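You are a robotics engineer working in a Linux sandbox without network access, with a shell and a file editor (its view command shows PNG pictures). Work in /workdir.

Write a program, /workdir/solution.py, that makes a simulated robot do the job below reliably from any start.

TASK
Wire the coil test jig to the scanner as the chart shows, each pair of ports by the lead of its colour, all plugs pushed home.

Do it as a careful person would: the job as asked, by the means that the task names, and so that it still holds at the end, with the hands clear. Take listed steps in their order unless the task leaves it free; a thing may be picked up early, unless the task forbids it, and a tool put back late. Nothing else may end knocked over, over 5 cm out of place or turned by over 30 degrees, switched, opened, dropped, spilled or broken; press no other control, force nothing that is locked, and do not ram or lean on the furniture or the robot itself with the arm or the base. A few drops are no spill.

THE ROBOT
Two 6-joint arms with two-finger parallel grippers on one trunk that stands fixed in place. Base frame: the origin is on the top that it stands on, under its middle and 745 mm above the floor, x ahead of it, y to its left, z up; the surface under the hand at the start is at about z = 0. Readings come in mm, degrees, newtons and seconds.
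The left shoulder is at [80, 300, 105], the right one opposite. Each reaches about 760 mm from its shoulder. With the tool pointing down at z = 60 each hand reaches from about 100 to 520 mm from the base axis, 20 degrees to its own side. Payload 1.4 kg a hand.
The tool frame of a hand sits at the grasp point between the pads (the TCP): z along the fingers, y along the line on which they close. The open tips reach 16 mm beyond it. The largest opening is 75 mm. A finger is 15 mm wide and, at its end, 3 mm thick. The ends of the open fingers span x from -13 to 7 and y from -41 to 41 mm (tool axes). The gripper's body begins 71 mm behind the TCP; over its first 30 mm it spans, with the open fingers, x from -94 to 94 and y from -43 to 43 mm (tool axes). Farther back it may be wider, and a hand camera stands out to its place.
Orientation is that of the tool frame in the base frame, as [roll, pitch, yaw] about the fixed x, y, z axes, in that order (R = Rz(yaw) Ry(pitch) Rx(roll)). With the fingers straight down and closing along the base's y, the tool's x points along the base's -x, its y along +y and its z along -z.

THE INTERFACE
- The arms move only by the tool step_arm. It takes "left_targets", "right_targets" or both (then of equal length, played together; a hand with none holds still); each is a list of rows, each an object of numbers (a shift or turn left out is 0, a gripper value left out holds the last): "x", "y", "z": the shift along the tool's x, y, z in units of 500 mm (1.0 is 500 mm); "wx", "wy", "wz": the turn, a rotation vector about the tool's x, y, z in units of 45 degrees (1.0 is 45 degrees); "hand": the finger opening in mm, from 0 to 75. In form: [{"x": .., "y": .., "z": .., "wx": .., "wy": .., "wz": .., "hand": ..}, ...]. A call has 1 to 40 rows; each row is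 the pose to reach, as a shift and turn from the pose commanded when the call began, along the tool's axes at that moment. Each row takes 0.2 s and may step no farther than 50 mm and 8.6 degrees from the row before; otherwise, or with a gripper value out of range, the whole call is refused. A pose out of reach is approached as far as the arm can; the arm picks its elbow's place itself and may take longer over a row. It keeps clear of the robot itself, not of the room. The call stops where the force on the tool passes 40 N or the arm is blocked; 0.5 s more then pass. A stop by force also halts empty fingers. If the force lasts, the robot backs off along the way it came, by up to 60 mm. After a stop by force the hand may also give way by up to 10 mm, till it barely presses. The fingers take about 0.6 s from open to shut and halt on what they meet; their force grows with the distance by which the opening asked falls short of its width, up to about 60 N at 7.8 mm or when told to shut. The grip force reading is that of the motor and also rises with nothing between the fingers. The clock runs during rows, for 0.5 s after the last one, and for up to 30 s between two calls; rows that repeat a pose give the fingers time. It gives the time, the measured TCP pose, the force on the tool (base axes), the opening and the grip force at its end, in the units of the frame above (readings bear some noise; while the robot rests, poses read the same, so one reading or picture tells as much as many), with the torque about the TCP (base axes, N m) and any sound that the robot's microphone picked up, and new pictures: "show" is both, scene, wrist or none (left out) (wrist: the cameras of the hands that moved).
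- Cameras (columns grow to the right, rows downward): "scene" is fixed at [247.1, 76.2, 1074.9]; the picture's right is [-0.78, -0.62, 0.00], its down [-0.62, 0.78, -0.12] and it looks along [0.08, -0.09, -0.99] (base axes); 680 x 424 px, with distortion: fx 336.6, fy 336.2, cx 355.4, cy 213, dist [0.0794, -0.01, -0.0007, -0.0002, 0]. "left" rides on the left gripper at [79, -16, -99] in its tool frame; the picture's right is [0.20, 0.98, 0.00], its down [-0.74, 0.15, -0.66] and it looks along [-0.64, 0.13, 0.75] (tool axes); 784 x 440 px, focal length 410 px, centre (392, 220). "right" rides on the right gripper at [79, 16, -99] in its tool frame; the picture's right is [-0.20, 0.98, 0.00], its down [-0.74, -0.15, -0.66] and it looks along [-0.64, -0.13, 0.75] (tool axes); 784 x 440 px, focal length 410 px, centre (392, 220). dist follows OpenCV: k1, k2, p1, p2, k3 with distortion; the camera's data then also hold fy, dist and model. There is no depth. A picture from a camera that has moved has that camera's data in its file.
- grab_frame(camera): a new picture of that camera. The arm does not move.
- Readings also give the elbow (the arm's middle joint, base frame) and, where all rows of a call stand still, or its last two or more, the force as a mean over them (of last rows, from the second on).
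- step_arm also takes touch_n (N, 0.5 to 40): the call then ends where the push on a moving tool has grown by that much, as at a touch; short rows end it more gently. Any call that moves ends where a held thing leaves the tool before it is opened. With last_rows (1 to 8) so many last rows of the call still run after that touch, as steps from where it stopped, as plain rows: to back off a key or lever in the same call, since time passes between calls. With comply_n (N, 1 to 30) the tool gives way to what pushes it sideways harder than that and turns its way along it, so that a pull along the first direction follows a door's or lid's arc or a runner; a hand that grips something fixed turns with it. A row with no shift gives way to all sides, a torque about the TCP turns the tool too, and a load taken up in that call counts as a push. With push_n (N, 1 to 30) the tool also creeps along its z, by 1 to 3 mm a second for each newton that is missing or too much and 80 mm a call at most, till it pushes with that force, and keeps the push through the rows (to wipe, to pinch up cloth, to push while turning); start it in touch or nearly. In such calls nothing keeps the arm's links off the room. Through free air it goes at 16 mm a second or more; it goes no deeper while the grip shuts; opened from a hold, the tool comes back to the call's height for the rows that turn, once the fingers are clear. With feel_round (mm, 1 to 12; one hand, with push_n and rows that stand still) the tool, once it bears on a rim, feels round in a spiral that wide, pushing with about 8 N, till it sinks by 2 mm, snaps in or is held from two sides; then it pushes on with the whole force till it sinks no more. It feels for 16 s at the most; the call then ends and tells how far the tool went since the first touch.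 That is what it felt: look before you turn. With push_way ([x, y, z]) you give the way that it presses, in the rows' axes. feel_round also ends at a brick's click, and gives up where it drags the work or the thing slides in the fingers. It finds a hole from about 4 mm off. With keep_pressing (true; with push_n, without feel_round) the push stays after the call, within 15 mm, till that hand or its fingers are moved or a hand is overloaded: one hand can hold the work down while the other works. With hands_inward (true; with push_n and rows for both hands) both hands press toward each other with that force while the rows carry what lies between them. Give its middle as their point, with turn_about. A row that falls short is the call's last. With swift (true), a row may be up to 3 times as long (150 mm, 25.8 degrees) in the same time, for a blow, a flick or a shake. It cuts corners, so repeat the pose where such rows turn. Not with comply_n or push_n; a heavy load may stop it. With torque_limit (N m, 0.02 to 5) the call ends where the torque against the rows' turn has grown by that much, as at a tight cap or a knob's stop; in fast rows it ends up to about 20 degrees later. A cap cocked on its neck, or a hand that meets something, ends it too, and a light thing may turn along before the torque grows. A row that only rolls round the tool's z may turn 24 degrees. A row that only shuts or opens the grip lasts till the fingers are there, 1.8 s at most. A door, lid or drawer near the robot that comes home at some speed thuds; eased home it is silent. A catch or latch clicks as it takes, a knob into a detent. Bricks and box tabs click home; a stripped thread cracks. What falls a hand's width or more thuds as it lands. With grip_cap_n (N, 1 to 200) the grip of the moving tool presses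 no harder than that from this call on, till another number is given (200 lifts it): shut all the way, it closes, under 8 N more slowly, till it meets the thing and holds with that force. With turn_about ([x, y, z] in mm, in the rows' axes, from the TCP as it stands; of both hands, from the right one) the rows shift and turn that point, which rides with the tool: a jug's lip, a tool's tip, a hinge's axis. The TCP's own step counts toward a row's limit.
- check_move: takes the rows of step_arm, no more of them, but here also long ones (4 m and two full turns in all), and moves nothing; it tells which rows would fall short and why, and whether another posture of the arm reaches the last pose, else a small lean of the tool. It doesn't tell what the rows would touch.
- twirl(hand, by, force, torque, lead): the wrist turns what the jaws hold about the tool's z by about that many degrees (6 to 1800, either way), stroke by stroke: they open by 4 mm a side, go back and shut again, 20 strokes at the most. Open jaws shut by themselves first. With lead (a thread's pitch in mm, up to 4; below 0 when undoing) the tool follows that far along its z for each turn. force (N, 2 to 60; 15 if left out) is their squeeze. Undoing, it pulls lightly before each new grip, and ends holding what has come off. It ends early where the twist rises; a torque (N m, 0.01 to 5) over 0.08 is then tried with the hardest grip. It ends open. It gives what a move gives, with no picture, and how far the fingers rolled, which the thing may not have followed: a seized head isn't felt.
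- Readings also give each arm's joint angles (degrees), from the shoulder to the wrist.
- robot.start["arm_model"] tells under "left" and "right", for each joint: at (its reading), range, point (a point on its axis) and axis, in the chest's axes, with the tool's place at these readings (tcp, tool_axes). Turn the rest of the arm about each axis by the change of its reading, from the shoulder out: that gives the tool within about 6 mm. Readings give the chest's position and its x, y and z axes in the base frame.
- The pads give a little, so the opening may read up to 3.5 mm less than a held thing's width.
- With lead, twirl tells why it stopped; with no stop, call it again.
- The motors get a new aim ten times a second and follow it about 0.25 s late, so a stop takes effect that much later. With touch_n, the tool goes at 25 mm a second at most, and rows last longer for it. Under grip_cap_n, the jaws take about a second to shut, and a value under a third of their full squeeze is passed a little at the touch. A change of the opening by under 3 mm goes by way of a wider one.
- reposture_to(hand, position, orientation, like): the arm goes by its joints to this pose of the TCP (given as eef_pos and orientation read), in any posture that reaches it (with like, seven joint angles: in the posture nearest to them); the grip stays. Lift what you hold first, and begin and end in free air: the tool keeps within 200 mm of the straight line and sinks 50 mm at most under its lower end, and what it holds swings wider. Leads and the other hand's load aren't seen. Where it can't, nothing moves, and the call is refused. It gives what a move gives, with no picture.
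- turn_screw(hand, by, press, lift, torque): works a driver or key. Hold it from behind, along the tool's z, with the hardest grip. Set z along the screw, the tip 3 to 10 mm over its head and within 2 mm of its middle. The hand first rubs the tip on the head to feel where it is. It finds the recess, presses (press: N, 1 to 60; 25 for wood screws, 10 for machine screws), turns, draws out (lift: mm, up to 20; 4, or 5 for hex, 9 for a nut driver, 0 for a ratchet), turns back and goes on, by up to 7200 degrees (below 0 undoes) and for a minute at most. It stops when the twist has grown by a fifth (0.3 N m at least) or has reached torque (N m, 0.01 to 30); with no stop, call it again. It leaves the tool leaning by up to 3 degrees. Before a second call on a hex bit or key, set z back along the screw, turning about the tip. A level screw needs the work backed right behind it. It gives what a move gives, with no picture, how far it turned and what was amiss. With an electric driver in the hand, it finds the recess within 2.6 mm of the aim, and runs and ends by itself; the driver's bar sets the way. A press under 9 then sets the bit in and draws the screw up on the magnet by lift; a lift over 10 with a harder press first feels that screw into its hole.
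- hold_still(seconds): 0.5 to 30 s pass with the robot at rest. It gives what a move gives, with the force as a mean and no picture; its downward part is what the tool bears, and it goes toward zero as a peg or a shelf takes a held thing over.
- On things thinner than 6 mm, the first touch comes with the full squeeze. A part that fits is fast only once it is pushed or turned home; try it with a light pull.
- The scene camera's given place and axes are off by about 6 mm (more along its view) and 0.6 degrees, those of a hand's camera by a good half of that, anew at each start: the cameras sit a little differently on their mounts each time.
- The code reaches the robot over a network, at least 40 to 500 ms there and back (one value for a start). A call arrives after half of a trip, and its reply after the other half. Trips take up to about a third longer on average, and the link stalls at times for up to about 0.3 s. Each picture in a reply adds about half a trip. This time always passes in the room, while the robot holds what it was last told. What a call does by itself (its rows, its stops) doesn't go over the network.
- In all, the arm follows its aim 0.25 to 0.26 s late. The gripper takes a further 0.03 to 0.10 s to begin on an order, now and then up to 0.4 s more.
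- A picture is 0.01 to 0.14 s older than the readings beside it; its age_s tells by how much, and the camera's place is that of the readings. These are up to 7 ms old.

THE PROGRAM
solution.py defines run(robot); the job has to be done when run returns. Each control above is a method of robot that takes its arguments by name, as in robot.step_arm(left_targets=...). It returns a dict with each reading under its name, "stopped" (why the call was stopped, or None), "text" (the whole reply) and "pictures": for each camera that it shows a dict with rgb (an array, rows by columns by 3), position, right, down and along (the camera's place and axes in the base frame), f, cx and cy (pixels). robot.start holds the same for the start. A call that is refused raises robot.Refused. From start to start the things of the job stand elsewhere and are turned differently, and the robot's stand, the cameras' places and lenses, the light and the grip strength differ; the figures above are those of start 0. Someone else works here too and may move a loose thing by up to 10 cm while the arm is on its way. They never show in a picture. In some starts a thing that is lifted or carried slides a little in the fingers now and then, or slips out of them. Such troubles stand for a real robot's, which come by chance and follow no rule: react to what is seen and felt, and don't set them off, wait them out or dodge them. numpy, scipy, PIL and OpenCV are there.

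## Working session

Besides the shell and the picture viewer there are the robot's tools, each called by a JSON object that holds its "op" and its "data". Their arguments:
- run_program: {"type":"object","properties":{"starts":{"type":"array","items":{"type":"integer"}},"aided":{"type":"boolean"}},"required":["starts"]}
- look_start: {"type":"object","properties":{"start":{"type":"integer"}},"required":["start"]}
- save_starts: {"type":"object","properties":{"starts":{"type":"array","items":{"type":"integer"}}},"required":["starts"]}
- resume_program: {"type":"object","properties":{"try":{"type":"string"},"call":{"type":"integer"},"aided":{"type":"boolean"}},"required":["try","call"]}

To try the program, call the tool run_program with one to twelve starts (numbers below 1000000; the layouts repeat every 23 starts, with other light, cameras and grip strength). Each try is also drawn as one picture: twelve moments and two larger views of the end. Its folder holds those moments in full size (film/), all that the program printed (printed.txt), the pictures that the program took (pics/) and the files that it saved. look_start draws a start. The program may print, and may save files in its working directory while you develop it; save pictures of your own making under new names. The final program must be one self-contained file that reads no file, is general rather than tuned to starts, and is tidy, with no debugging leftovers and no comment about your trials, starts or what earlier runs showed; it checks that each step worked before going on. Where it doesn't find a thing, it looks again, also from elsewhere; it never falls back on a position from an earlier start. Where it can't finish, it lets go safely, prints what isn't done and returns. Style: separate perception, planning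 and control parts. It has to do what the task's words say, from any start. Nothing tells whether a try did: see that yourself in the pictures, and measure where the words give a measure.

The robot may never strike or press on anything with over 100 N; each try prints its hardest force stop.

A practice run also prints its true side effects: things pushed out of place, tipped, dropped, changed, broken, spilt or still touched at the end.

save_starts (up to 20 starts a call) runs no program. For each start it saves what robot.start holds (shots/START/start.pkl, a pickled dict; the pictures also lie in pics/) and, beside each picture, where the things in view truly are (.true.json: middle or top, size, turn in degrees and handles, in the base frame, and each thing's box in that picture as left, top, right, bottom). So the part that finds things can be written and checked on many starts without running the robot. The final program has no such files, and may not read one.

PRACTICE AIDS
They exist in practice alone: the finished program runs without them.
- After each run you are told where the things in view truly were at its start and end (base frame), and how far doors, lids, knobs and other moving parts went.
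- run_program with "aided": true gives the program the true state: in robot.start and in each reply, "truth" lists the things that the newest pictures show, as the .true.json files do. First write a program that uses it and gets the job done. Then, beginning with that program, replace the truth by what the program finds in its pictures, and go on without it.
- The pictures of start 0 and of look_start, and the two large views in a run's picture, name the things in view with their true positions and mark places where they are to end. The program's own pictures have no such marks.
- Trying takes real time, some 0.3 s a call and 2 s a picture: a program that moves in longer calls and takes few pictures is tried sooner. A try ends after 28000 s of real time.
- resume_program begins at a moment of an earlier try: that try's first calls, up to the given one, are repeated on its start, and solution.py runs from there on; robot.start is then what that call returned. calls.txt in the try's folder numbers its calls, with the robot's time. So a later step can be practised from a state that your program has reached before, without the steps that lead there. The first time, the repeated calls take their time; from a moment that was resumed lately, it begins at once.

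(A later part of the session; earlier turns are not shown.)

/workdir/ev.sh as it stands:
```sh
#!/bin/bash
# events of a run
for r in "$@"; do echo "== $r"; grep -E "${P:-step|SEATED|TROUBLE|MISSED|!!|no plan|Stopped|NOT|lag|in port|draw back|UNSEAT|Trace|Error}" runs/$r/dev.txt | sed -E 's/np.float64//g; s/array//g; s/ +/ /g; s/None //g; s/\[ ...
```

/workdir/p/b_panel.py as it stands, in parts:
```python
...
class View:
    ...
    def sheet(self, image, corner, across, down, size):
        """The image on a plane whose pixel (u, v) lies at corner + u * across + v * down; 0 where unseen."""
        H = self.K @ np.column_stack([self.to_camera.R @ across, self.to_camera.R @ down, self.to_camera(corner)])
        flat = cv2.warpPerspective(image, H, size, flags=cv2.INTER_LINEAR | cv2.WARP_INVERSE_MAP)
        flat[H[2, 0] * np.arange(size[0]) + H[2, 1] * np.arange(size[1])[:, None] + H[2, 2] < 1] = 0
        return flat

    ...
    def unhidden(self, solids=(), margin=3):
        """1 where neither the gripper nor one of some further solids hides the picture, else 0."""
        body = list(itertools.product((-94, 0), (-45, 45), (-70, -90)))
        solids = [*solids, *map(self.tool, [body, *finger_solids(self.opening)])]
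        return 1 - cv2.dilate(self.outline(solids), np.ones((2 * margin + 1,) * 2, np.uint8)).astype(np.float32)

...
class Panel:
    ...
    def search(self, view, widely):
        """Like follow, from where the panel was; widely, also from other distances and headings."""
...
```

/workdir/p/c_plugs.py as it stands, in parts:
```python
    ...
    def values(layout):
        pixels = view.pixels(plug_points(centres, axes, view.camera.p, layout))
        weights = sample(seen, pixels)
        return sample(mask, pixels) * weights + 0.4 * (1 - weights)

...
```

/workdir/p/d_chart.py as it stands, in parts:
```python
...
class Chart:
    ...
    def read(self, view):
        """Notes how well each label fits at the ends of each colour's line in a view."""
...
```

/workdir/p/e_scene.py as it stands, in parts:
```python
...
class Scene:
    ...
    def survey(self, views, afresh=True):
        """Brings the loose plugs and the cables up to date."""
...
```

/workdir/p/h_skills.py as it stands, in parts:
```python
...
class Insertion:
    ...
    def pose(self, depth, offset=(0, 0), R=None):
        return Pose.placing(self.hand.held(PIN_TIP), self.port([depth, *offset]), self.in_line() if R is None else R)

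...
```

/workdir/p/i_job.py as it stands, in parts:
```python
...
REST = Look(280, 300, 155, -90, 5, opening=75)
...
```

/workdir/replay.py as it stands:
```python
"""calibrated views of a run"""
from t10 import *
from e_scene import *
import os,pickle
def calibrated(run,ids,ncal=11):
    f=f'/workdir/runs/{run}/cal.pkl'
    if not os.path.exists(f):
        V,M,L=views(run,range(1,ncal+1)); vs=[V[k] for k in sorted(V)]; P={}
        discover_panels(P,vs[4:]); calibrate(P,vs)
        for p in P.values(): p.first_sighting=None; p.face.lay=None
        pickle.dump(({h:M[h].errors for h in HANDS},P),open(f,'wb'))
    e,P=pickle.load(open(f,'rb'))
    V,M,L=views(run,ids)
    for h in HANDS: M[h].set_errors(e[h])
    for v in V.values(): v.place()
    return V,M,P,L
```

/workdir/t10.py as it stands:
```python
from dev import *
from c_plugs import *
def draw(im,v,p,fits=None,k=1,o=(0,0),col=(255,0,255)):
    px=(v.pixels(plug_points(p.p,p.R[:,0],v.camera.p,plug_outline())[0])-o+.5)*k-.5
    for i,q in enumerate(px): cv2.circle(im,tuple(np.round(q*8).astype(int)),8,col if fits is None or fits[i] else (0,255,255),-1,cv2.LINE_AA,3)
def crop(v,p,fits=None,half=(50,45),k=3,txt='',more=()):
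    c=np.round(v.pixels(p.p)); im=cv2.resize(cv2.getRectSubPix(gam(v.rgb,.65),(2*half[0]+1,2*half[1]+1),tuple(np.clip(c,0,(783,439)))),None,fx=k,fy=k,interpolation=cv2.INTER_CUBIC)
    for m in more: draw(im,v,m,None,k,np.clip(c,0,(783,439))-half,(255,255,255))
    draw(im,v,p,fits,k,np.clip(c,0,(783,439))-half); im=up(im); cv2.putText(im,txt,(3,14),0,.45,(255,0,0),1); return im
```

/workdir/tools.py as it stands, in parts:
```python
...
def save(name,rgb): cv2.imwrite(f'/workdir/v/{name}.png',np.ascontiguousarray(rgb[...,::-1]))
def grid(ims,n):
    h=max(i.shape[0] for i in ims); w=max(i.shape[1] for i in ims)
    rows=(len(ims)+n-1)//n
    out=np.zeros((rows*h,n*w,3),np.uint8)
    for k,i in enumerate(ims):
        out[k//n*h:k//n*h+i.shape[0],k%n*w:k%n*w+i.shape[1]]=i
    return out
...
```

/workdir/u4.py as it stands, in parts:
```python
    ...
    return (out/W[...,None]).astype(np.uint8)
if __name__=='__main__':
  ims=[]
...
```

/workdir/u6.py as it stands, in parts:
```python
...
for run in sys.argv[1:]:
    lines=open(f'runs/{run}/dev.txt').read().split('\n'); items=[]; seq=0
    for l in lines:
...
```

```bash
cd /workdir; W=140 ./ev.sh 020_start12 020_start8
```

```text
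== 020_start12
 45.3 #12 r step right yellow [368.8 -78. 5.9] 53.8 scanner crowd 0.03432071 [-13. 0. 9.4]
 81.7 #36 r SEATED yellow scanner
 94.3 #39 l step left yellow [381.1 -139.2 5.8] -7.5 jig crowd 0.00042759307 [-13. 0. 9.4]
 102.0 #43 l draw back
 126.6 #61 l MISSED [0. 0.] False
 141.8 #75 l SEATED yellow jig
 149.4 #77 l step left green [401.7 237.8 5.4] -87.5 (([300., 80.]), -75) crowd 0.30798975 [-13. -4.1 12.7]
 180.9 #91 l step left green [299.2 85.6 5.6] -85.6 jig crowd 0.2186288 [-13. 0. 9.4]
 196.1 #98 l in port: the plug sits askew in the fingers
 197.1 #99 l TROUBLE the plug does not go home
 215.0 #107 l step left green [369.4 198.8 5.5] -72.5 jig crowd 0.036624126 [-13. 0. 9.4]
 250.0 #129 l SEATED green jig
 258.3 #131 l step left green [261. 124.8 5.7] -152.1 (([200., -20.]), -100) crowd 0.13130276 [-3.3 0. 10.3]
 293.9 #146 l step left green [204.4 -6.3 5.8] -123.3 scanner crowd 0.09343008 [-13. 0. 9.4]
 305.4 #152 l TROUBLE the plug sits askew in the fingers
 323.6 #159 l step left green [207. -4.8 5.8] -127.0 scanner crowd 0.20201783 [-13. 0. 9.4]
 362.1 #183 l SEATED green scanner
 374.1 #186 r TROUBLE there is no clear way
 381.3 #188 l step left purple [318.3 251.7 5.8] -90.0 jig crowd 0.1421084 [-13. 0. 9.4]
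 417.0 #210 l SEATED purple jig
 424.4 #212 l step left purple [372.7 238.2 6.1] -59.4 (([280., 100.]), -50) CABLE crowd 4.073615 [-51.8 0. 9.9]
 435.8 #218 l TROUBLE the fingers did not close on the one thing alone
 442.3 #220 l TROUBLE not there purple [379.5 239.5 6.3]
 449.3 #223 l step left orange [287.6 252.8 5.8] -90.9 jig crowd 0.016222907 [-13. 0. 9.4]
 475.8 #238 l MISSED [0. 0.] False
 492.6 #253 l SEATED orange jig
 502.2 #256 l step left orange [255. 231.8 5.9] -54.3 (([300., 80.]), -75) CABLE crowd 3.3006084 [-134.9 0. 8.8]
 535.3 #270 l step left orange [250.9 281.1 5.9] 55.4 scanner crowd 0.28268313 [-15. 0. 9.4]
 545.3 #275 l TROUBLE another cable is caught in the fingers
 569.2 #282 l step left orange [246.2 284.7 5.8] 68.0 (([220., 100.]), 50) CABLE crowd 0.86144793 [-66.9 0. 8.8]
 605.0 #297 r step right orange [217.1 112. 6.4] 64.3 scanner crowd 0.027155163 [-13. 0. 9.4]
 642.5 #320 r SEATED orange scanner
 651.8 #322 l step left purple [379.2 223.2 5.9] -20.7 (([320., 60.]), -15) CABLE crowd 2.6512043 [-45.3 0. 10.3]
 684.7 #336 l step left purple [333.4 74.3 5.6] -4.2 scanner crowd 0.0036095518 [-13. 0. 9.4]
 696.6 #342 l draw back
 726.9 #362 l SEATED purple scanner
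 734.9 #364 l step left blue [264.1 198.4 5.6] -59.4 jig crowd 0.06444358 [-13. 0. 9.4]
 743.2 #368 l draw back
 754.0 #373 l in port: another cable is caught in the fingers
 754.9 #374 l TROUBLE the plug does not go home
 772.5 #382 l step left blue [267.1 196.6 6.7] -61.0 jig crowd 0.0 [-13. 0. 9.4]
 779.7 #385 l draw back
 792.4 #391 l in port: another cable is caught in the fingers
 795.2 #393 l TROUBLE the plug does not go home
 815.5 #400 l step left red [422.7 143. 5.9] 76.8 (([360., -20.]), -30) CABLE crowd 0.4297557 [-70.6 0. 10.3]
 lag 13 True
 lag 29 False
 835.4 #409 l TROUBLE something holds the hand back
 851.5 #416 l step left blue [216.6 168.4 5.7] -70.2 scanner crowd 0.00010997831 [-13. 0. 9.4]
 888.0 #439 l SEATED blue scanner
 896.6 #441 l step left blue [312.9 175.7 5.7] -30.1 jig crowd 0.0913842 [-13. 0. 9.4]
 905.0 #445 l draw back
 929.2 #462 l SEATED blue jig
 938.2 #464 l step left red [424.6 23. 5.6] -33.7 (([320., -20.]), -75) CABLE crowd 4.4886303 [-90. 0. 8.8]
 970.7 #478 l step left red [368.5 14.9 6.4] -35.7 jig crowd 0.8194927 [-13. 0. 9.4]
 986.7 #486 l draw back
 lag 18 False
 lag 33 True
 993.9 #490 l TROUBLE something holds the hand back
 1011.5 #496 l step left red [300.6 194.6 6.] -5.3 (([320., -20.]), 15) CABLE crowd 1.7342029 [-32.8 0. 8.8]
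 lag 16 True
 lag 94 True
 1028.6 #505 l TROUBLE something holds the hand back
 1046.7 #512 r step right black [527.7 -325.9 6.4] -119.7 (([340., -240.]), -100) crowd 0.19465926 [2. 0. 8.8]
 lag 12 False
 1052.8 #513 r TROUBLE the plug is not under the fingers
 1065.4 #515 r step right black [529.4 -327. 6.4] -122.7 (([340., -240.]), -100) crowd 0.25568718 [-2. -0. 9.4]
 lag 11 False
 1069.7 #516 r TROUBLE the plug is not under the fingers
 1078.2 #518 l TROUBLE not there red [311. 180.4 6.1]
 lag 39 False
 1094.9 #522 l TROUBLE something holds the hand back
 lag 110 False
 1105.1 #526 l TROUBLE something holds the hand back
 1111.7 #528 r step right black [534.3 -331.9 6.6] -123.6 (([340., -60.]), 75) CABLE crowd 0.20662545 [-4.2 0. 8.8]
 lag 11 False
 1125.1 #534 r TROUBLE the fingers did not close on the one thing alone
 1132.5 #536 r TROUBLE not there black [437.1 -152.9 6.3]
 1141.7 #538 r TROUBLE not there black [410.9 -18.5 6.5]
 1150.4 #540 r step right black [538.7 -334.2 6.2] -117.9 (([340., -240.]), -100) crowd 0.056902483 [2. 0. 8.8]
 lag 22 False
 1156.5 #541 r TROUBLE the plug is not under the fingers
 lag 65 False
 1178.6 #547 r TROUBLE something holds the hand back
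 1178.6 #547 r TROUBLE outer there is no clear way
 1178.6 #547 r TROUBLE outer there is no clear way
 1178.6 #547 r TROUBLE outer there is no clear way
 1178.6 #547 r TROUBLE outer there is no clear way
 1178.6 #547 r TROUBLE outer there is no clear way
 1178.6 #547 r TROUBLE outer there is no clear way
 1178.6 #547 r TROUBLE outer there is no clear way
 1178.6 #547 r TROUBLE outer there is no clear way
 1178.6 #547 r TROUBLE outer there is no clear way
 1178.6 #547 r TROUBLE outer there is no clear way
 1178.6 #547 r TROUBLE outer there is no clear way
 1178.6 #547 r TROUBLE outer there is no clear way
 1178.6 #547 r TROUBLE outer there is no clear way
 1178.6 #547 r TROUBLE outer there is no clear way
 1178.6 #547 r TROUBLE outer there is no clear way
 1178.6 #547 r TROUBLE outer there is no clear way
 1178.6 #547 r TROUBLE outer there is no clear way
 1178.6 #547 r TROUBLE outer there is no clear way
 1178.6 #547 r TROUBLE outer there is no clear way
 1178.6 #547 r TROUBLE outer there is no clear way
 1178.6 #547 r TROUBLE outer there is no clear way
 1178.6 #547 r TROUBLE outer there is no clear way
 1178.6 #547 r TROUBLE outer there is no clear way
 1178.6 #547 r TROUBLE outer there is no clear way
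 1178.6 #547 r TROUBLE outer there is no clear way
 1178.6 #547 r TROUBLE outer there is no clear way
 1178.6 #547 r TROUBLE outer there is no clear way
 1178.6 #547 r TROUBLE outer there is no clear way
 1178.6 #547 r TROUBLE outer there is no clear way
 1178.6 #547 r TROUBLE outer there is no clear way
 1178.6 #547 r TROUBLE outer there is no clear way
 1178.6 #547 r TROUBLE outer there is no clear way
 1178.6 #547 r TROUBLE outer there is no clear way
== 020_start8
 54.1 #13 r step right red [312.6 -134. 6.] 115.4 scanner crowd 0.090802684 [-13. 0. 9.4]
 95.5 #35 r SEATED red scanner
 103.9 #37 r step right red [281.4 -132.4 6.] 112.5 (([360., -80.]), -15) crowd 0.051508285 [-13. 0. 9.4]
 161.4 #55 l step left red [357.5 -78. 5.4] -6.5 jig crowd 0.0012324599 [-13. 0. 9.4]
 195.0 #74 l MISSED [0. 0.] False
 214.7 #88 l SEATED red jig
 226.0 #91 l step left green [359.1 -29. 5.4] -76.4 jig crowd 0.00040070224 [-13. 0. 9.4]
 270.5 #117 l SEATED green jig
 282.0 #120 l step left green [330.2 -31.1 5.4] -76.0 (([360., -100.]), 0) crowd 0.09980827 [-13. 0. 9.4]
 336.8 #137 r step right green [361.6 -98.6 5.7] 7.4 scanner crowd 0.09038375 [-13. 0. 9.4]
 371.3 #157 r MISSED [0. 0.] False
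 384.1 #168 r MISSED [0. 0.] False
 400.6 #181 r MISSED [0. 0.] False
 415.0 #192 r MISSED [0. 0.] False
 426.4 #201 r MISSED [0.5 0.5] False
 452.1 #221 r SEATED green scanner
 460.3 #223 r step right yellow [222.8 -134.4 6.3] 105.7 scanner crowd 0.37404314 [-13. 0. 9.4]
 469.7 #227 r draw back
 500.2 #244 r SEATED yellow scanner
 512.1 #246 r step right yellow [314.4 -69. 6.1] 97.4 (([360., 40.]), -15) CABLE crowd 1.5265402 [-89.8 0. 8.8]
 558.6 #262 l step left yellow [346.1 -9. 5.7] -56.3 jig crowd 0.065297484 [-13. 0. 9.4]
 589.5 #278 l MISSED [0. 0.] False
 607.8 #292 l SEATED yellow jig
 619.4 #295 l step left purple [285. -140. 5.9] -113.7 jig crowd 0.062044777 [-13. 0. 9.4]
 661.1 #318 l SEATED purple jig
 672.4 #321 l step left blue [133.6 -9.4 6.3] -100.6 jig crowd 0.067911446 [-13. 0. 9.4]
 714.7 #344 l SEATED blue jig
 725.8 #347 l step left blue [105.4 -4.1 6.3] -102.2 scanner crowd 0.036935147 [-13. 0. 9.4]
 773.1 #374 l SEATED blue scanner
 785.8 #377 l TROUBLE not there purple [363.6 -129.9 6.1]
 799.7 #381 l step left orange [192.5 -114.9 6.5] -172.2 (([240., -160.]), -100) crowd 0.04317291 [-3.3 0. 10.3]
 840.9 #396 l step left orange [249.5 -148.6 6.2] -79.9 jig crowd 0.032730397 [-13. 0. 9.4]
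 874.4 #413 l MISSED [0. 0.] False
 893.8 #428 l SEATED orange jig
 907.9 #432 l step left orange [126.6 -116.3 6.6] -129.7 (([340., -220.]), -15) crowd 0.0033052154 [-13. 0. 9.4]
 948.3 #445 r step right orange [348. -213.4 5.9] -48.1 scanner crowd 0.003823687 [-13. 0. 9.4]
 986.3 #466 r SEATED orange scanner
 997.5 #469 r step right black [206.8 -143.9 6.1] 66.9 (([200., -80.]), 75) crowd 0.072958075 [-3.3 0. 10.3]
 1032.6 #484 r step right black [199.6 -80.8 6.1] 77.6 scanner crowd 0.06997749 [-13. 0. 9.4]
 1057.7 #495 r line 5 tip [-6.6 -0.3 -1.4] lean [0.1 -1.2 0.2] NOT FOUND
 1070.2 #505 r SEATED black scanner
 1081.2 #508 r step right black [158.2 -114.3 6.1] 86.0 (([200., -80.]), 75) crowd 0.043465585 [-3.3 0. 10.3]
 1116.5 #523 r step right black [199.6 -79.8 6.1] 78.8 jig crowd 0.060812823 [-13. 0. 9.4]
 1160.4 #547 r SEATED black jig
```

View /workdir/runs/020_start12/film.png

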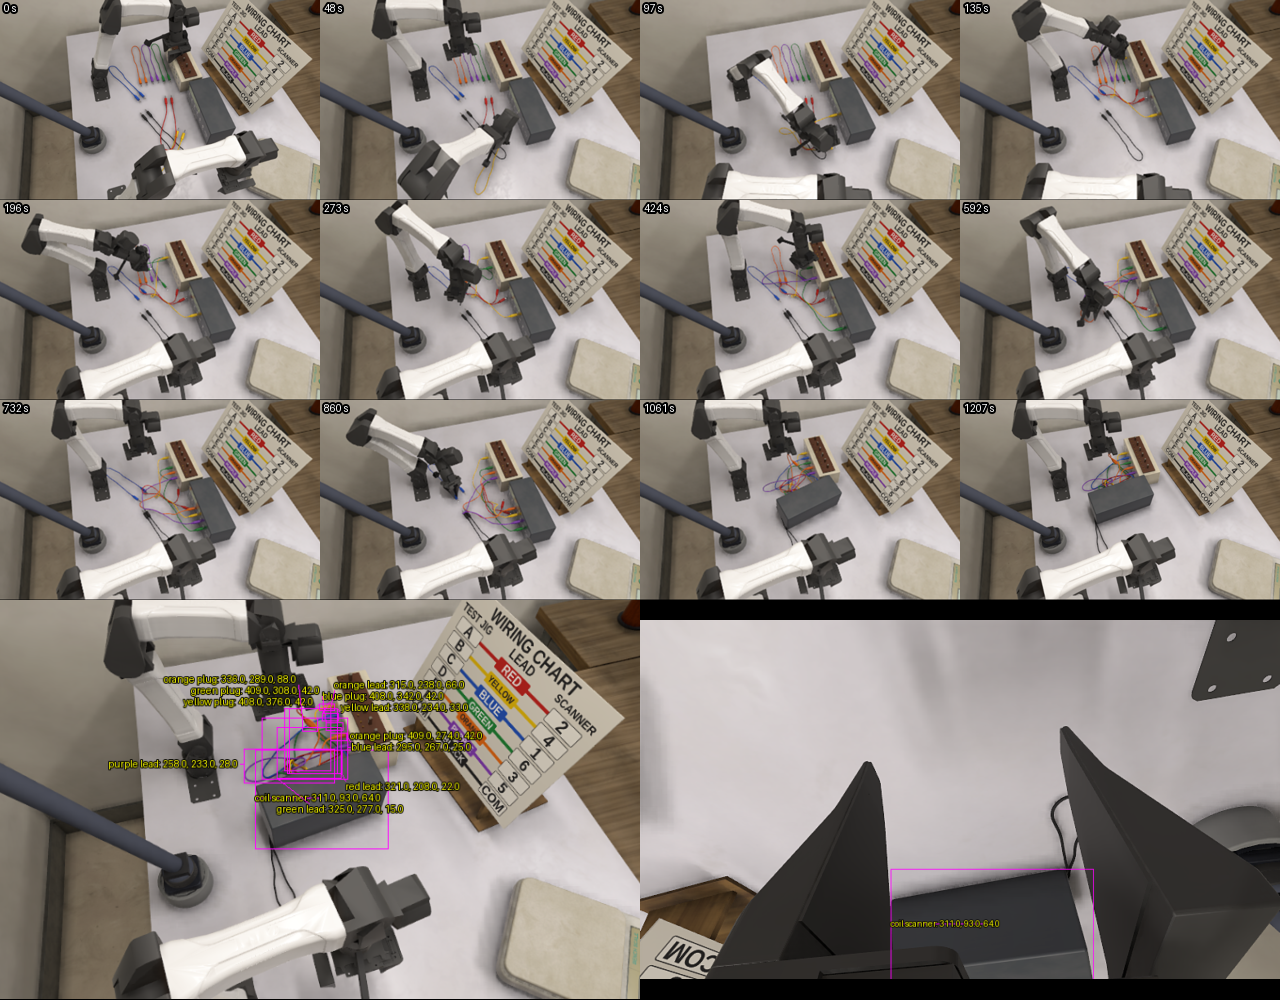

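```bash
cd /workdir; sed -i 's/| cut -c1/| sed -E "s#(crowd [0-9]\\.[0-9][0-9]?).*#\\1#; s#step (left|right) ##" | uniq | cut -c1/' ev.sh; W=120 ./ev.sh 020_start3 020_start16; tail -12 runs/020_start8/dev.txt | cut -c1-150
```

```text
== 020_start3
 59.1 #15 r red [401.8 -56.4 5.6] 81.6 (([340., -40.]), 75) crowd 0.00
 81.7 #25 l TROUBLE the fingers do not get round the plug
 89.8 #27 r red [358.4 -52.2 5.8] 91.3 scanner crowd 0.03
 131.0 #51 r SEATED red scanner
 139.5 #53 r red [403.7 -57. 5.6] 70.9 (([360., -20.]), -15) CABLE crowd 0.63
 155.0 #59 r TROUBLE the fingers did not close on the one thing alone
 178.8 #64 r red [403.9 -58. 5.6] 70.6 (([300., -80.]), 15) crowd 0.71
 223.8 #81 l red [298.3 -62.3 5.6] 25.2 jig crowd 8.42
 253.4 #100 l MISSED [0. 0.] False
 263.8 #110 l MISSED [0. 1.] False
 279.6 #124 l SEATED red jig
 287.3 #126 r yellow [367.6 -144.4 6.2] 64.0 scanner crowd 0.01
 323.6 #150 r SEATED yellow scanner
 332.0 #152 r yellow [342.3 -128.6 6.] 49.5 (([360., -80.]), -15) crowd 0.03
 379.2 #168 l yellow [366.4 -78. 6.2] -9.7 jig crowd 0.05
 408.6 #186 l MISSED [0. 0.] False
 419.0 #195 l MISSED [-0.5 -1.] False
 427.7 #203 l MISSED [-0.5 -1.5] False
 439.3 #213 l MISSED [-0.5 -1.5] False
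 447.0 #220 l MISSED [-1. -1.] False
 464.2 #235 l SEATED yellow jig
 472.5 #237 l green [341. 24.9 5.4] -88.7 jig crowd 0.05
 509.4 #260 l SEATED green jig
 517.7 #262 l green [371.9 47.3 5.5] -103.5 (([340., -120.]), 0) crowd 0.01
 534.5 #271 l TROUBLE the fingers do not get round the plug
 541.9 #273 l green [372.3 47.6 5.5] -103.6 (([340., -120.]), 0) crowd 0.08
 559.0 #282 l TROUBLE the fingers do not get round the plug
 566.5 #284 l green [371.9 47.5 5.5] -103.5 (([320., -100.]), 15) CABLE crowd 0.08
 617.0 #302 r green [312.5 -100.5 6.] -29.6 scanner crowd 0.92
 627.1 #307 r draw back
 654.8 #325 r SEATED green scanner
 663.2 #327 l blue [277. 4.3 5.9] -70.6 (([340., -40.]), -75) CABLE crowd 2.94
 697.1 #342 l blue [353.5 -37.7 5.7] -44.1 jig crowd 0.00
 732.8 #366 l SEATED blue jig
 743.9 #369 l blue [256.7 -1. 6.1] -58.9 (([220., -40.]), -50) CABLE crowd 1.12
 776.7 #383 l blue [219.1 -44.5 5.6] -52.2 scanner crowd 1.31
 797.5 #393 l in port: the plug sits askew in the fingers
 800.5 #395 l TROUBLE the plug does not go home
 822.6 #404 l blue [219.3 -49.1 5.7] -69.1 scanner crowd 9.44
 839.7 #412 l in port: the plug sits askew in the fingers
 840.8 #413 l TROUBLE the plug does not go home
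 861.7 #421 l blue [220.3 -51.1 5.7] -74.3 (([260., -100.]), 15) CABLE crowd 0.02
 896.8 #434 r blue [259.3 -101.7 5.7] 5.2 scanner crowd 0.00
 905.1 #438 r draw back
 934.1 #458 r SEATED blue scanner
 942.5 #460 l purple [309.2 86.9 5.9] -75.2 (([200., -20.]), -75) CABLE crowd 1.66
 976.6 #475 l purple [282.1 70. 5.9] -27.5 (([300., 120.]), -30) CABLE crowd 2.03
 1006.8 #488 l purple [296.1 105.7 5.8] -36.6 (([300., 160.]), -30) CABLE crowd 3.70
 1036.3 #501 l purple [303.9 138.9 6.7] -34.4 (([300., 200.]), -30) CABLE crowd 2.39
 1066.3 #514 l purple [303.2 205. 5.5] -9.7 jig crowd 0.01
 1102.5 #538 l SEATED purple jig
 1113.4 #541 l purple [207. -22.2 6.1] -100.1 (([360., -100.]), 0) crowd 0.05
 1152.2 #555 r purple [358.5 -99. 5.9] -14.5 scanner crowd 0.05
 1187.2 #577 r SEATED purple scanner
 1197.8 #580 r black [340.4 10.6 6.1] 71.0 (([220., 60.]), 75) CABLE crowd 2.86
 lag 10 False
 1212.8 #588 r TROUBLE the plug slipped out of the fingers
== 020_start16
 45.7 #12 l green [367.2 102.8 5.6] -87.0 jig crowd 0.10
 74.4 #29 l MISSED [0. 0.] False
 104.3 #49 l SEATED green jig
 112.4 #51 l green [395.2 101.9 5.6] -88.5 (([360., 80.]), 15) crowd 0.05
 161.0 #67 r green [355.2 76.3 5.4] 13.3 scanner crowd 0.05
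 188.5 #85 r MISSED [0. 0.] False
 198.1 #94 r MISSED [-1. -0.5] False
 207.4 #102 r MISSED [0. 3.5] False
 216.9 #110 r MISSED [-2. 0.] False
 224.7 #117 r MISSED [1.5 -3.] False
 235.2 #127 r MISSED [-2.5 2.5] False
 265.5 #150 r SEATED green scanner
 273.4 #152 r yellow [426.5 -154.4 5.9] 88.9 (([360., -140.]), 50) CABLE crowd 0.15
 285.5 #158 r TROUBLE the fingers did not close on the one thing alone
 292.1 #160 r yellow [399.2 -155.8 5.9] 91.7 (([340., -180.]), -30) CABLE crowd 0.04
 331.4 #174 r yellow [339. -145.4 5.7] 34.4 scanner crowd 0.02
 372.0 #199 r SEATED yellow scanner
 381.3 #201 r yellow [426.1 -111.1 5.7] 13.5 (([300., 160.]), 0) CABLE crowd 1.65
 418.2 #217 l yellow [299.6 166.2 5.9] 37.9 jig crowd 0.00
 446.9 #235 l MISSED [0. 0.] False
 462.5 #248 l SEATED yellow jig
 473.4 #251 r red [279.2 36.4 5.8] 66.8 scanner crowd 0.02
 482.1 #255 r draw back
 485.8 #257 r TROUBLE another cable is caught in the fingers
 504.6 #264 r purple [391.2 114.8 5.9] 63.8 scanner crowd 0.07
 522.6 #273 r TROUBLE the fingers do not get round the plug
 534.1 #276 r purple [394.1 116.7 5.9] 65.5 scanner crowd 0.05
 lag 9 True
 560.8 #293 r MISSED [0. 0.] False
 572.6 #304 r MISSED [-0.5 1.] False
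 584.4 #315 r MISSED [0. 1.5] False
 604.9 #333 r SEATED purple scanner
 615.4 #335 l purple [403.5 188.9 6.2] 39.9 (([300., 180.]), 30) CABLE crowd 5.26
 650.1 #348 l purple [310.6 168.2 5.9] -2.0 jig crowd 0.00
 658.5 #352 l draw back
 675.8 #363 l MISSED [0. 0.] False
 692.4 #378 l SEATED purple jig
 699.9 #380 l orange [268.5 216.4 5.9] -85.4 (([260., 60.]), -75) CABLE crowd 1.64
 729.7 #394 l orange [238.5 67.7 6.2] -116.7 jig crowd 0.06
 765.6 #415 l SEATED orange jig
 772.8 #417 l orange [240.7 200.4 6.] -105.6 scanner crowd 0.11
 783.0 #422 l TROUBLE a pose is out of reach
 797.4 #428 l orange [243.5 199.2 6.] -105.9 scanner crowd 0.06
 807.5 #433 l TROUBLE a pose is out of reach
 821.8 #439 l orange [248.5 195.8 5.9] -105.5 (([300., 200.]), 30) CABLE crowd 0.06
 831.2 #444 l TROUBLE another cable is caught in the fingers
 844.8 #450 l orange [247.2 195.6 6.] -106.7 (([280., 160.]), 30) crowd 0.06
 895.6 #466 r orange [282.7 166.8 5.8] 28.7 scanner crowd 0.64
 922.2 #483 r MISSED [0. 0.] False
 949.7 #502 r SEATED orange scanner
 958.5 #504 r blue [302.3 12.6 6.8] 152.9 (([360., -160.]), 0) CABLE crowd 2.84
 lag 29 True
 979.2 #513 r TROUBLE something holds the hand back
 999.3 #520 r blue [374.1 38. 5.8] 76.2 (([220., 120.]), 75) CABLE crowd 6.35
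 1010.2 #526 r TROUBLE the fingers did not close on the one thing alone
 1013.9 #527 l TROUBLE a pose is out of reach
 1015.9 #528 l TROUBLE a pose is out of reach
 1024.5 #531 r TROUBLE a pose is out of reach
 1032.2 #533 r black [340. -47.3 6.2] 56.1 scanner crowd 0.31
 1044.4 #539 r draw back
 1055.2 #544 r in port: the scanner is not in sight
 1057.0 #545 r TROUBLE the plug does not go home
 1078.3 #553 l blue [413.5 41.5 6.] 54.7 (([280., 160.]), 50) crowd 0.05
 1117.9 #569 r TROUBLE a pose is out of reach
 1128.7 #571 l blue [278.2 155.9 5.4] 38.3 jig crowd 0.00
 1168.9 #595 l SEATED blue jig
 1177.0 #597 l blue [204.1 42.5 5.9] -130.9 scanner crowd 0.07
 1188.9 #603 l TROUBLE another cable is caught in the fingers
 1204.4 #609 l blue [207.7 39.5 5.8] -127.7 (([200., -20.]), -100) CABLE crowd 0.61
 1213.9 #614 l TROUBLE another cable is caught in the fingers
 1206.3 #560 l loose 
 1209.1 #561 l loose 
 1212.7 #562 l loose 
 1215.5 #563 l loose 
 1219.2 #564 l check jig
 1221.7 #565 l check jig
 1224.3 #566 l check jig
 1227.7 #567 l check jig
 1236.2 #569 r check scanner
 1238.6 #570 r check scanner
 1241.7 #571 r check scanner
 1245.3 #572 r check scanner
```

```bash
cd /workdir; export OMP_NUM_THREADS=1; cat > evo.py <<'E'
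"""top-down mosaics at the REST surveys of a run: evo.py RUN first last step"""
from replay import *
import re
def top(vs,k,yc,w=720,h=400):
    out=np.zeros((int(h*k),int(w*k),3),np.float32); W=np.zeros(out.shape[:2],np.float32)+1e-6
    for v in vs:
        a=([490,yc+w/2,3.],[0,-1/k,0],[-1/k,0,0],out.shape[1::-1])
        im=v.sheet(v.rgb,*a).astype(np.float32); m=v.sheet(v.unhidden(),*a)
        r,c=np.mgrid[:out.shape[0],:out.shape[1]]/k
        d=np.hypot(490-r-v.camera.p[0],yc+w/2-c-v.camera.p[1]); ww=m*np.exp(-d/10)*1e12
        out+=im*ww[...,None]; W+=ww
    return (out/W[...,None]).astype(np.uint8)
def surveys(run):
    t=open(f'runs/{run}/dev.txt').read().split('\n'); ids=[]; prev=False
    for l in t:
        m=re.search(r'([\d.]+) #(\d+) \w loose',l)
        if m and not prev: ids.append((int(m[2]),float(m[1])))
        prev=bool(m)
    return ids
if __name__=='__main__':
    run=sys.argv[1]; S=surveys(run); S=eval('S['+sys.argv[2]+']'); k=float(sys.argv[3]) if len(sys.argv)>3 else .66
    V,M,P,L=calibrated(run,[i for i,_ in S]); yc=(P['jig'].pose.p[1]+P['scanner'].pose.p[1])/2*.6; ims=[]
    for i,t in S:
        im=gam(top([v for kk,v in V.items() if kk[0]==i],k,yc),.8).copy(); cv2.putText(im,f'#{i} {t:.0f}s',(3,14),0,.5,(255,0,255),1); ims.append(im)
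    save('a',grid(ims,int(1930//ims[0].shape[1])))
E
python evo.py 020_start12 :24
```

```text
(no output)
```

View /workdir/v/a.png

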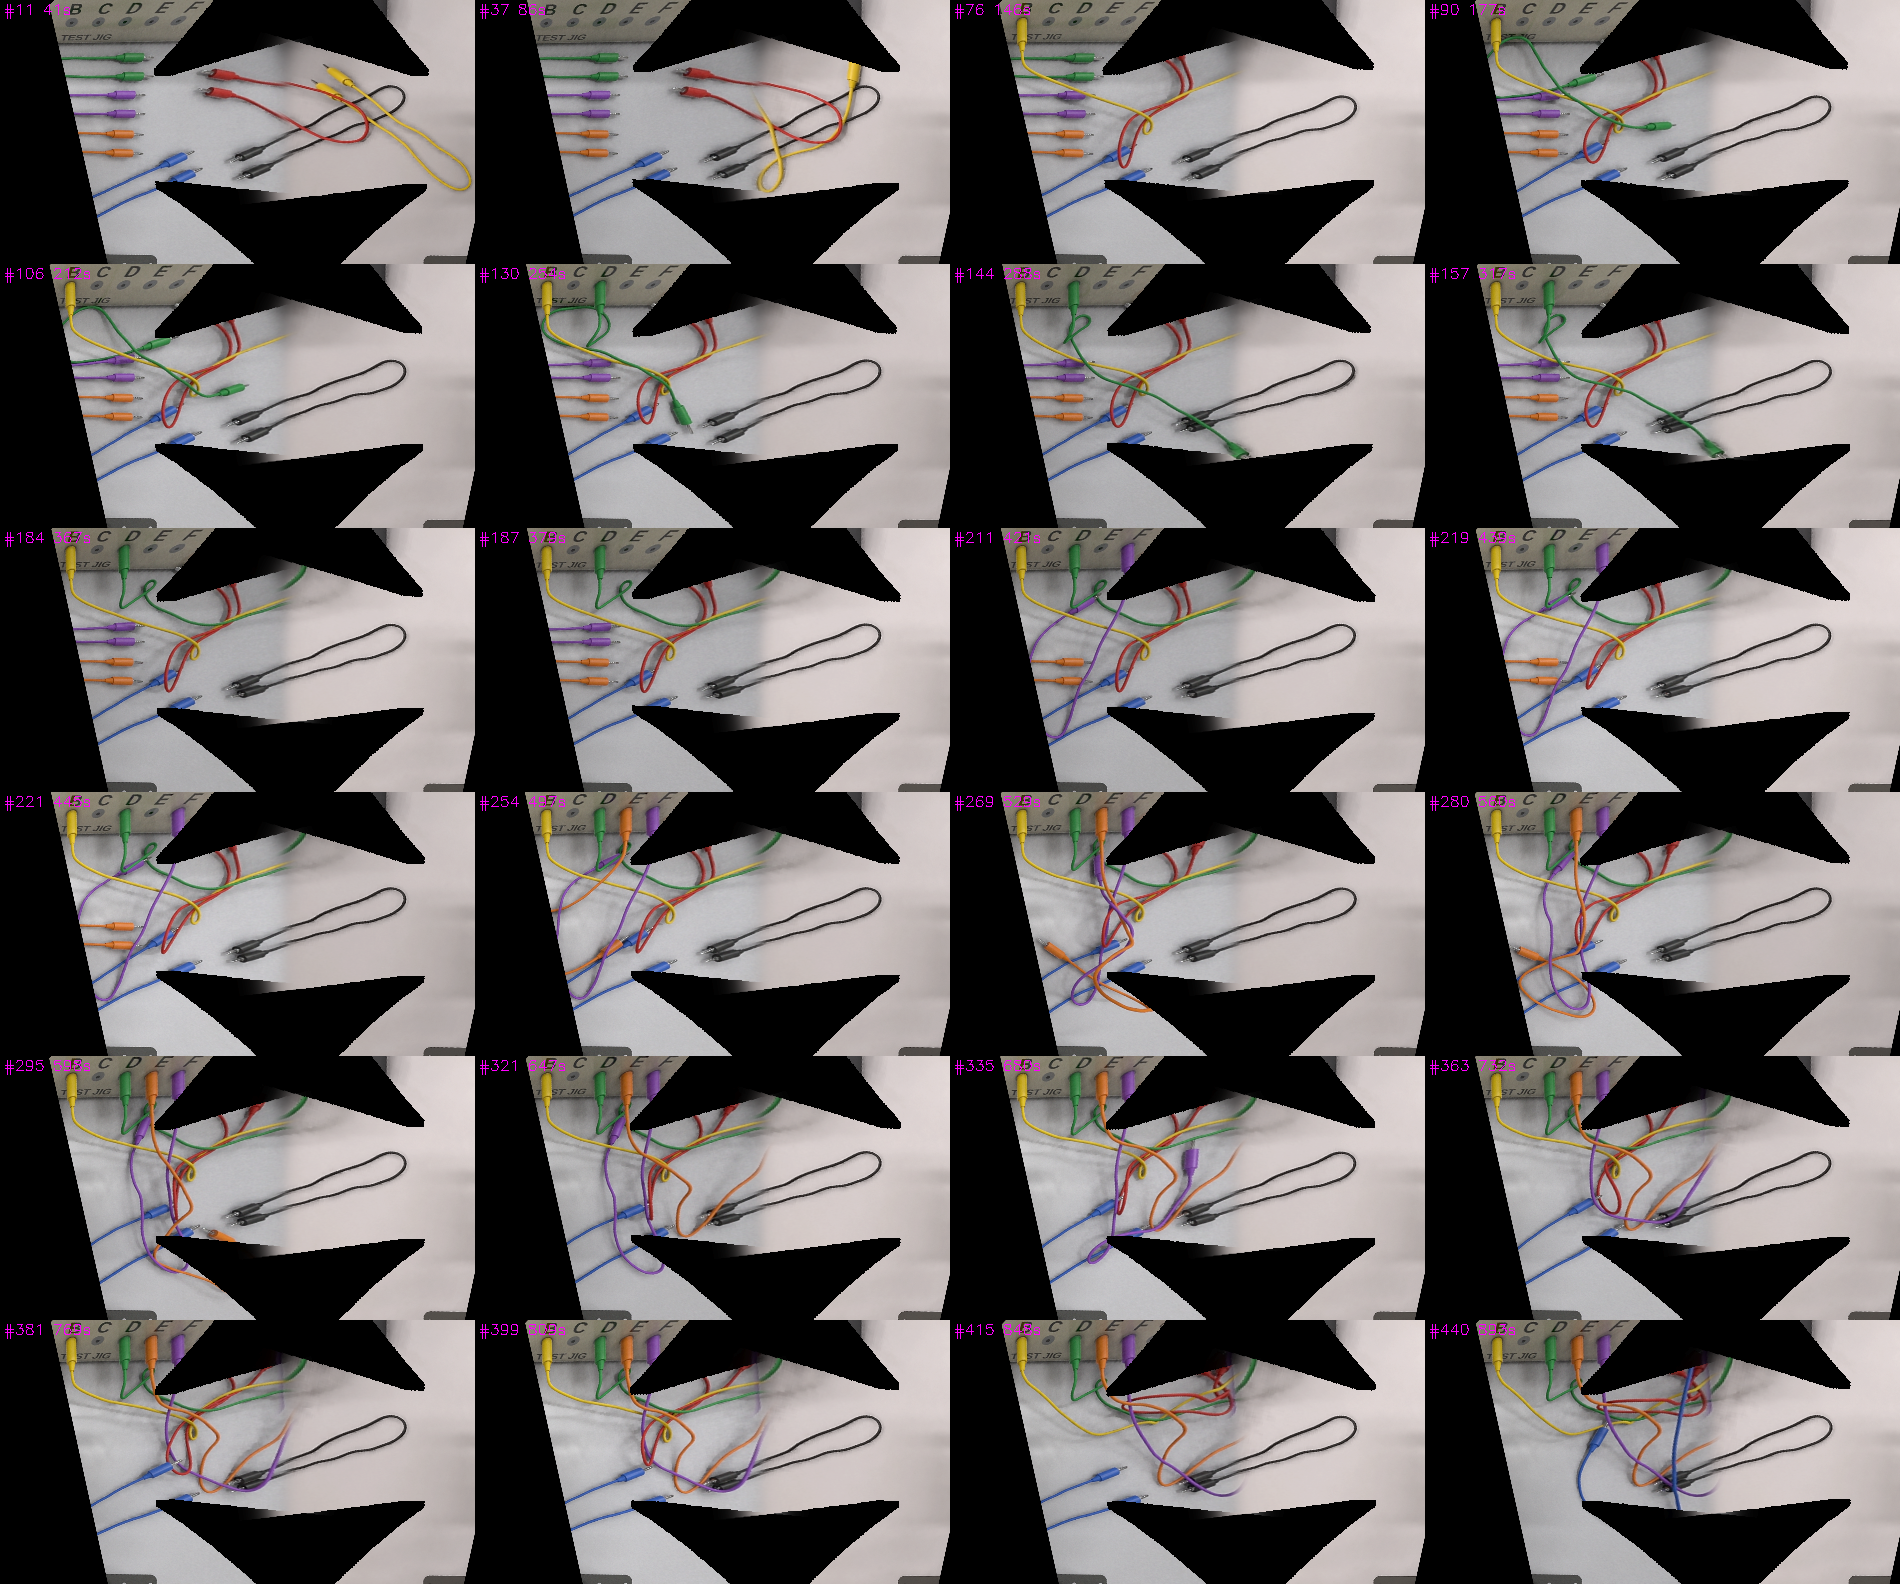

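```bash
cd /workdir; export OMP_NUM_THREADS=1; python evo.py 020_start16 :20
```

```text
(no output)
```

View /workdir/v/a.png

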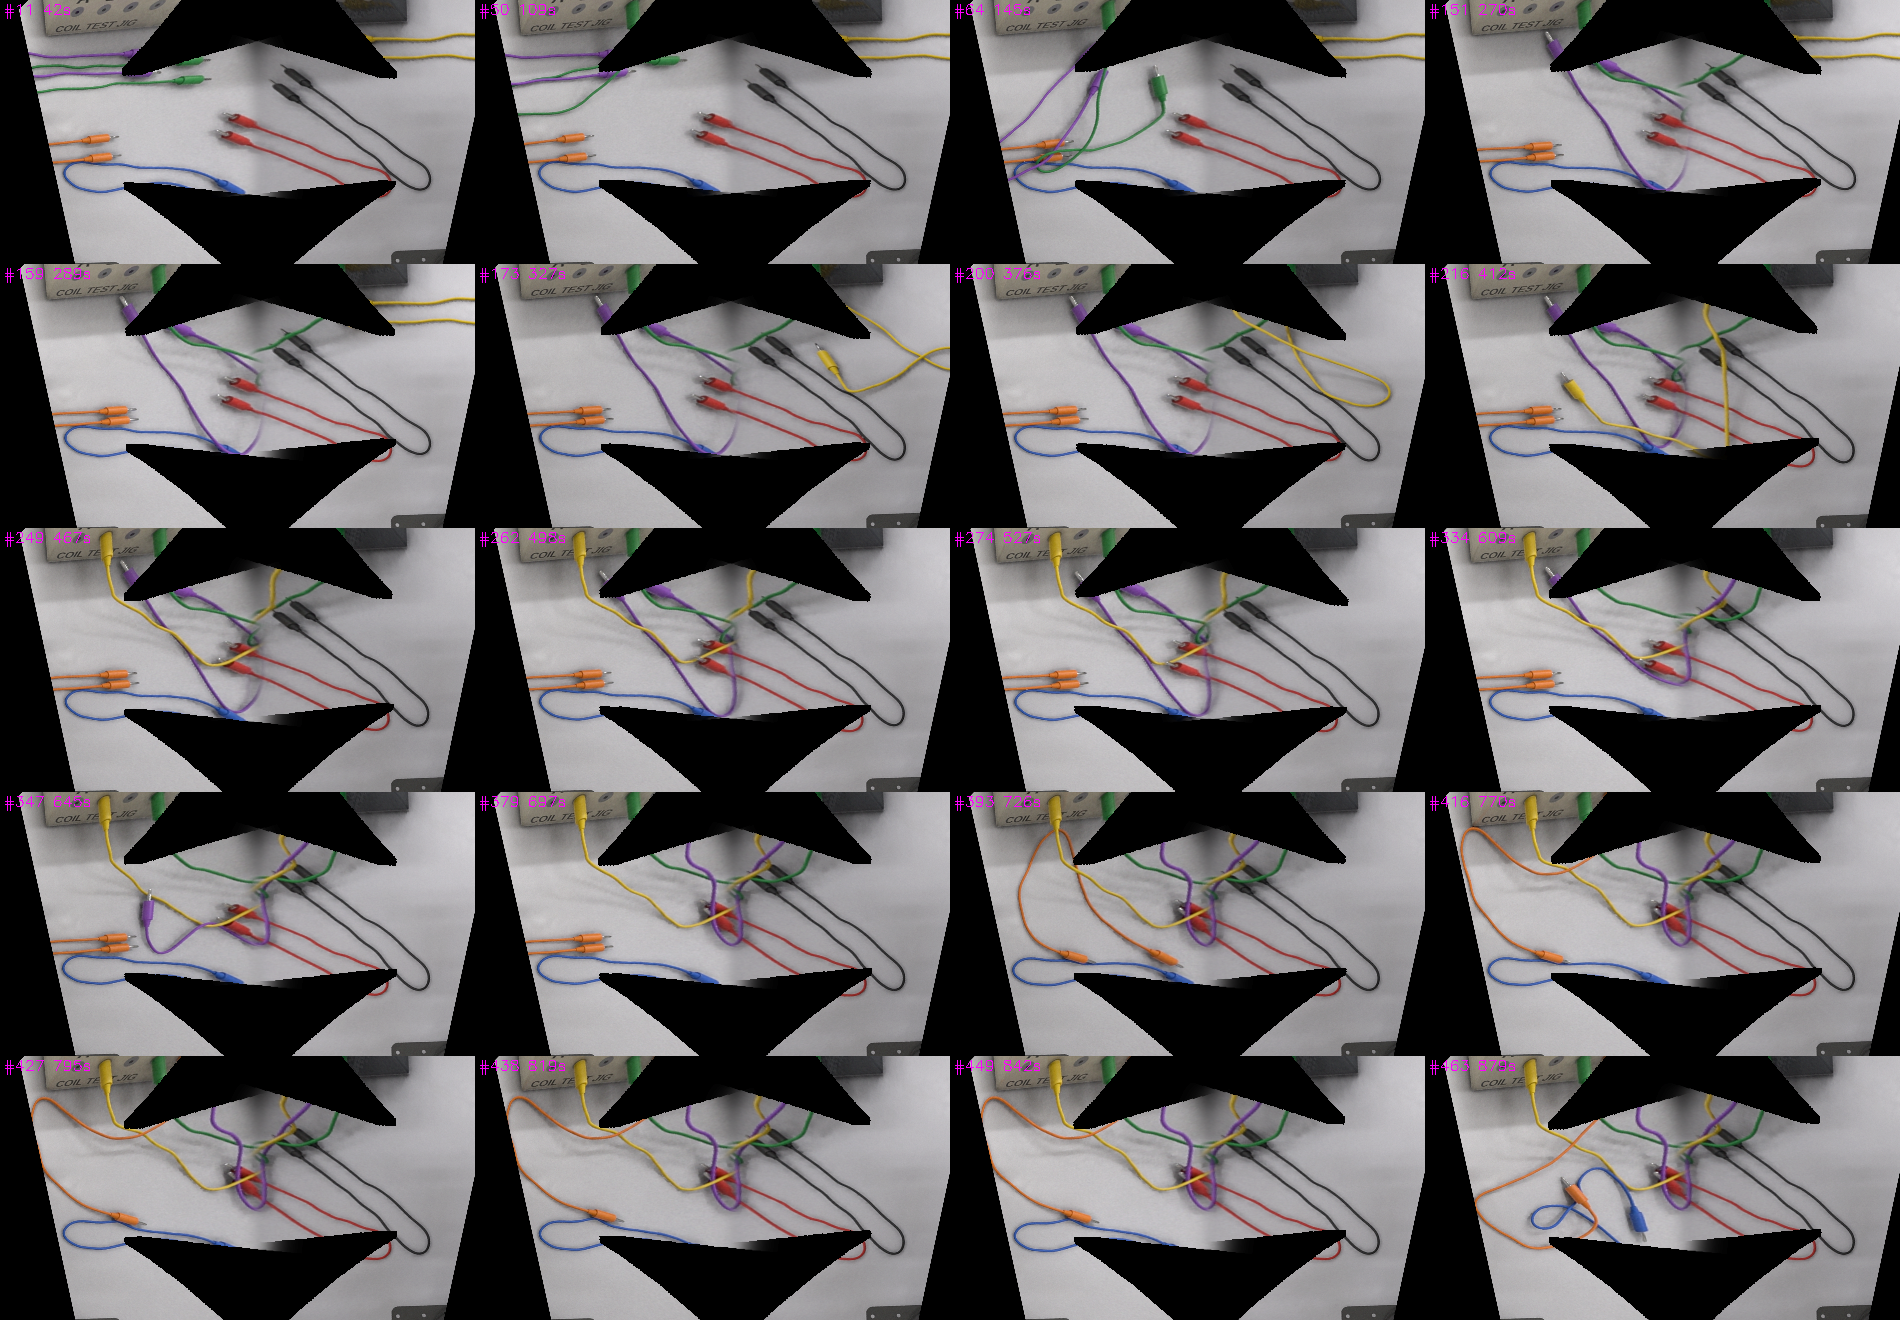

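```bash
cd /workdir; export OMP_NUM_THREADS=1; cat > w9.py <<'E'
from evo import *
ims=[]
for s in SURV:
    V,M,P=survey(s)
    im=gam(top([v for v in V.values() if v.camera.R[2,2]<-.6],.64,20,1000,440),.8).copy(); cv2.putText(im,f'{s}',(3,14),0,.5,(255,0,255),1); ims.append(im)
save('a',grid(ims,3))
E
python w9.py
```

```text
(no output)
```

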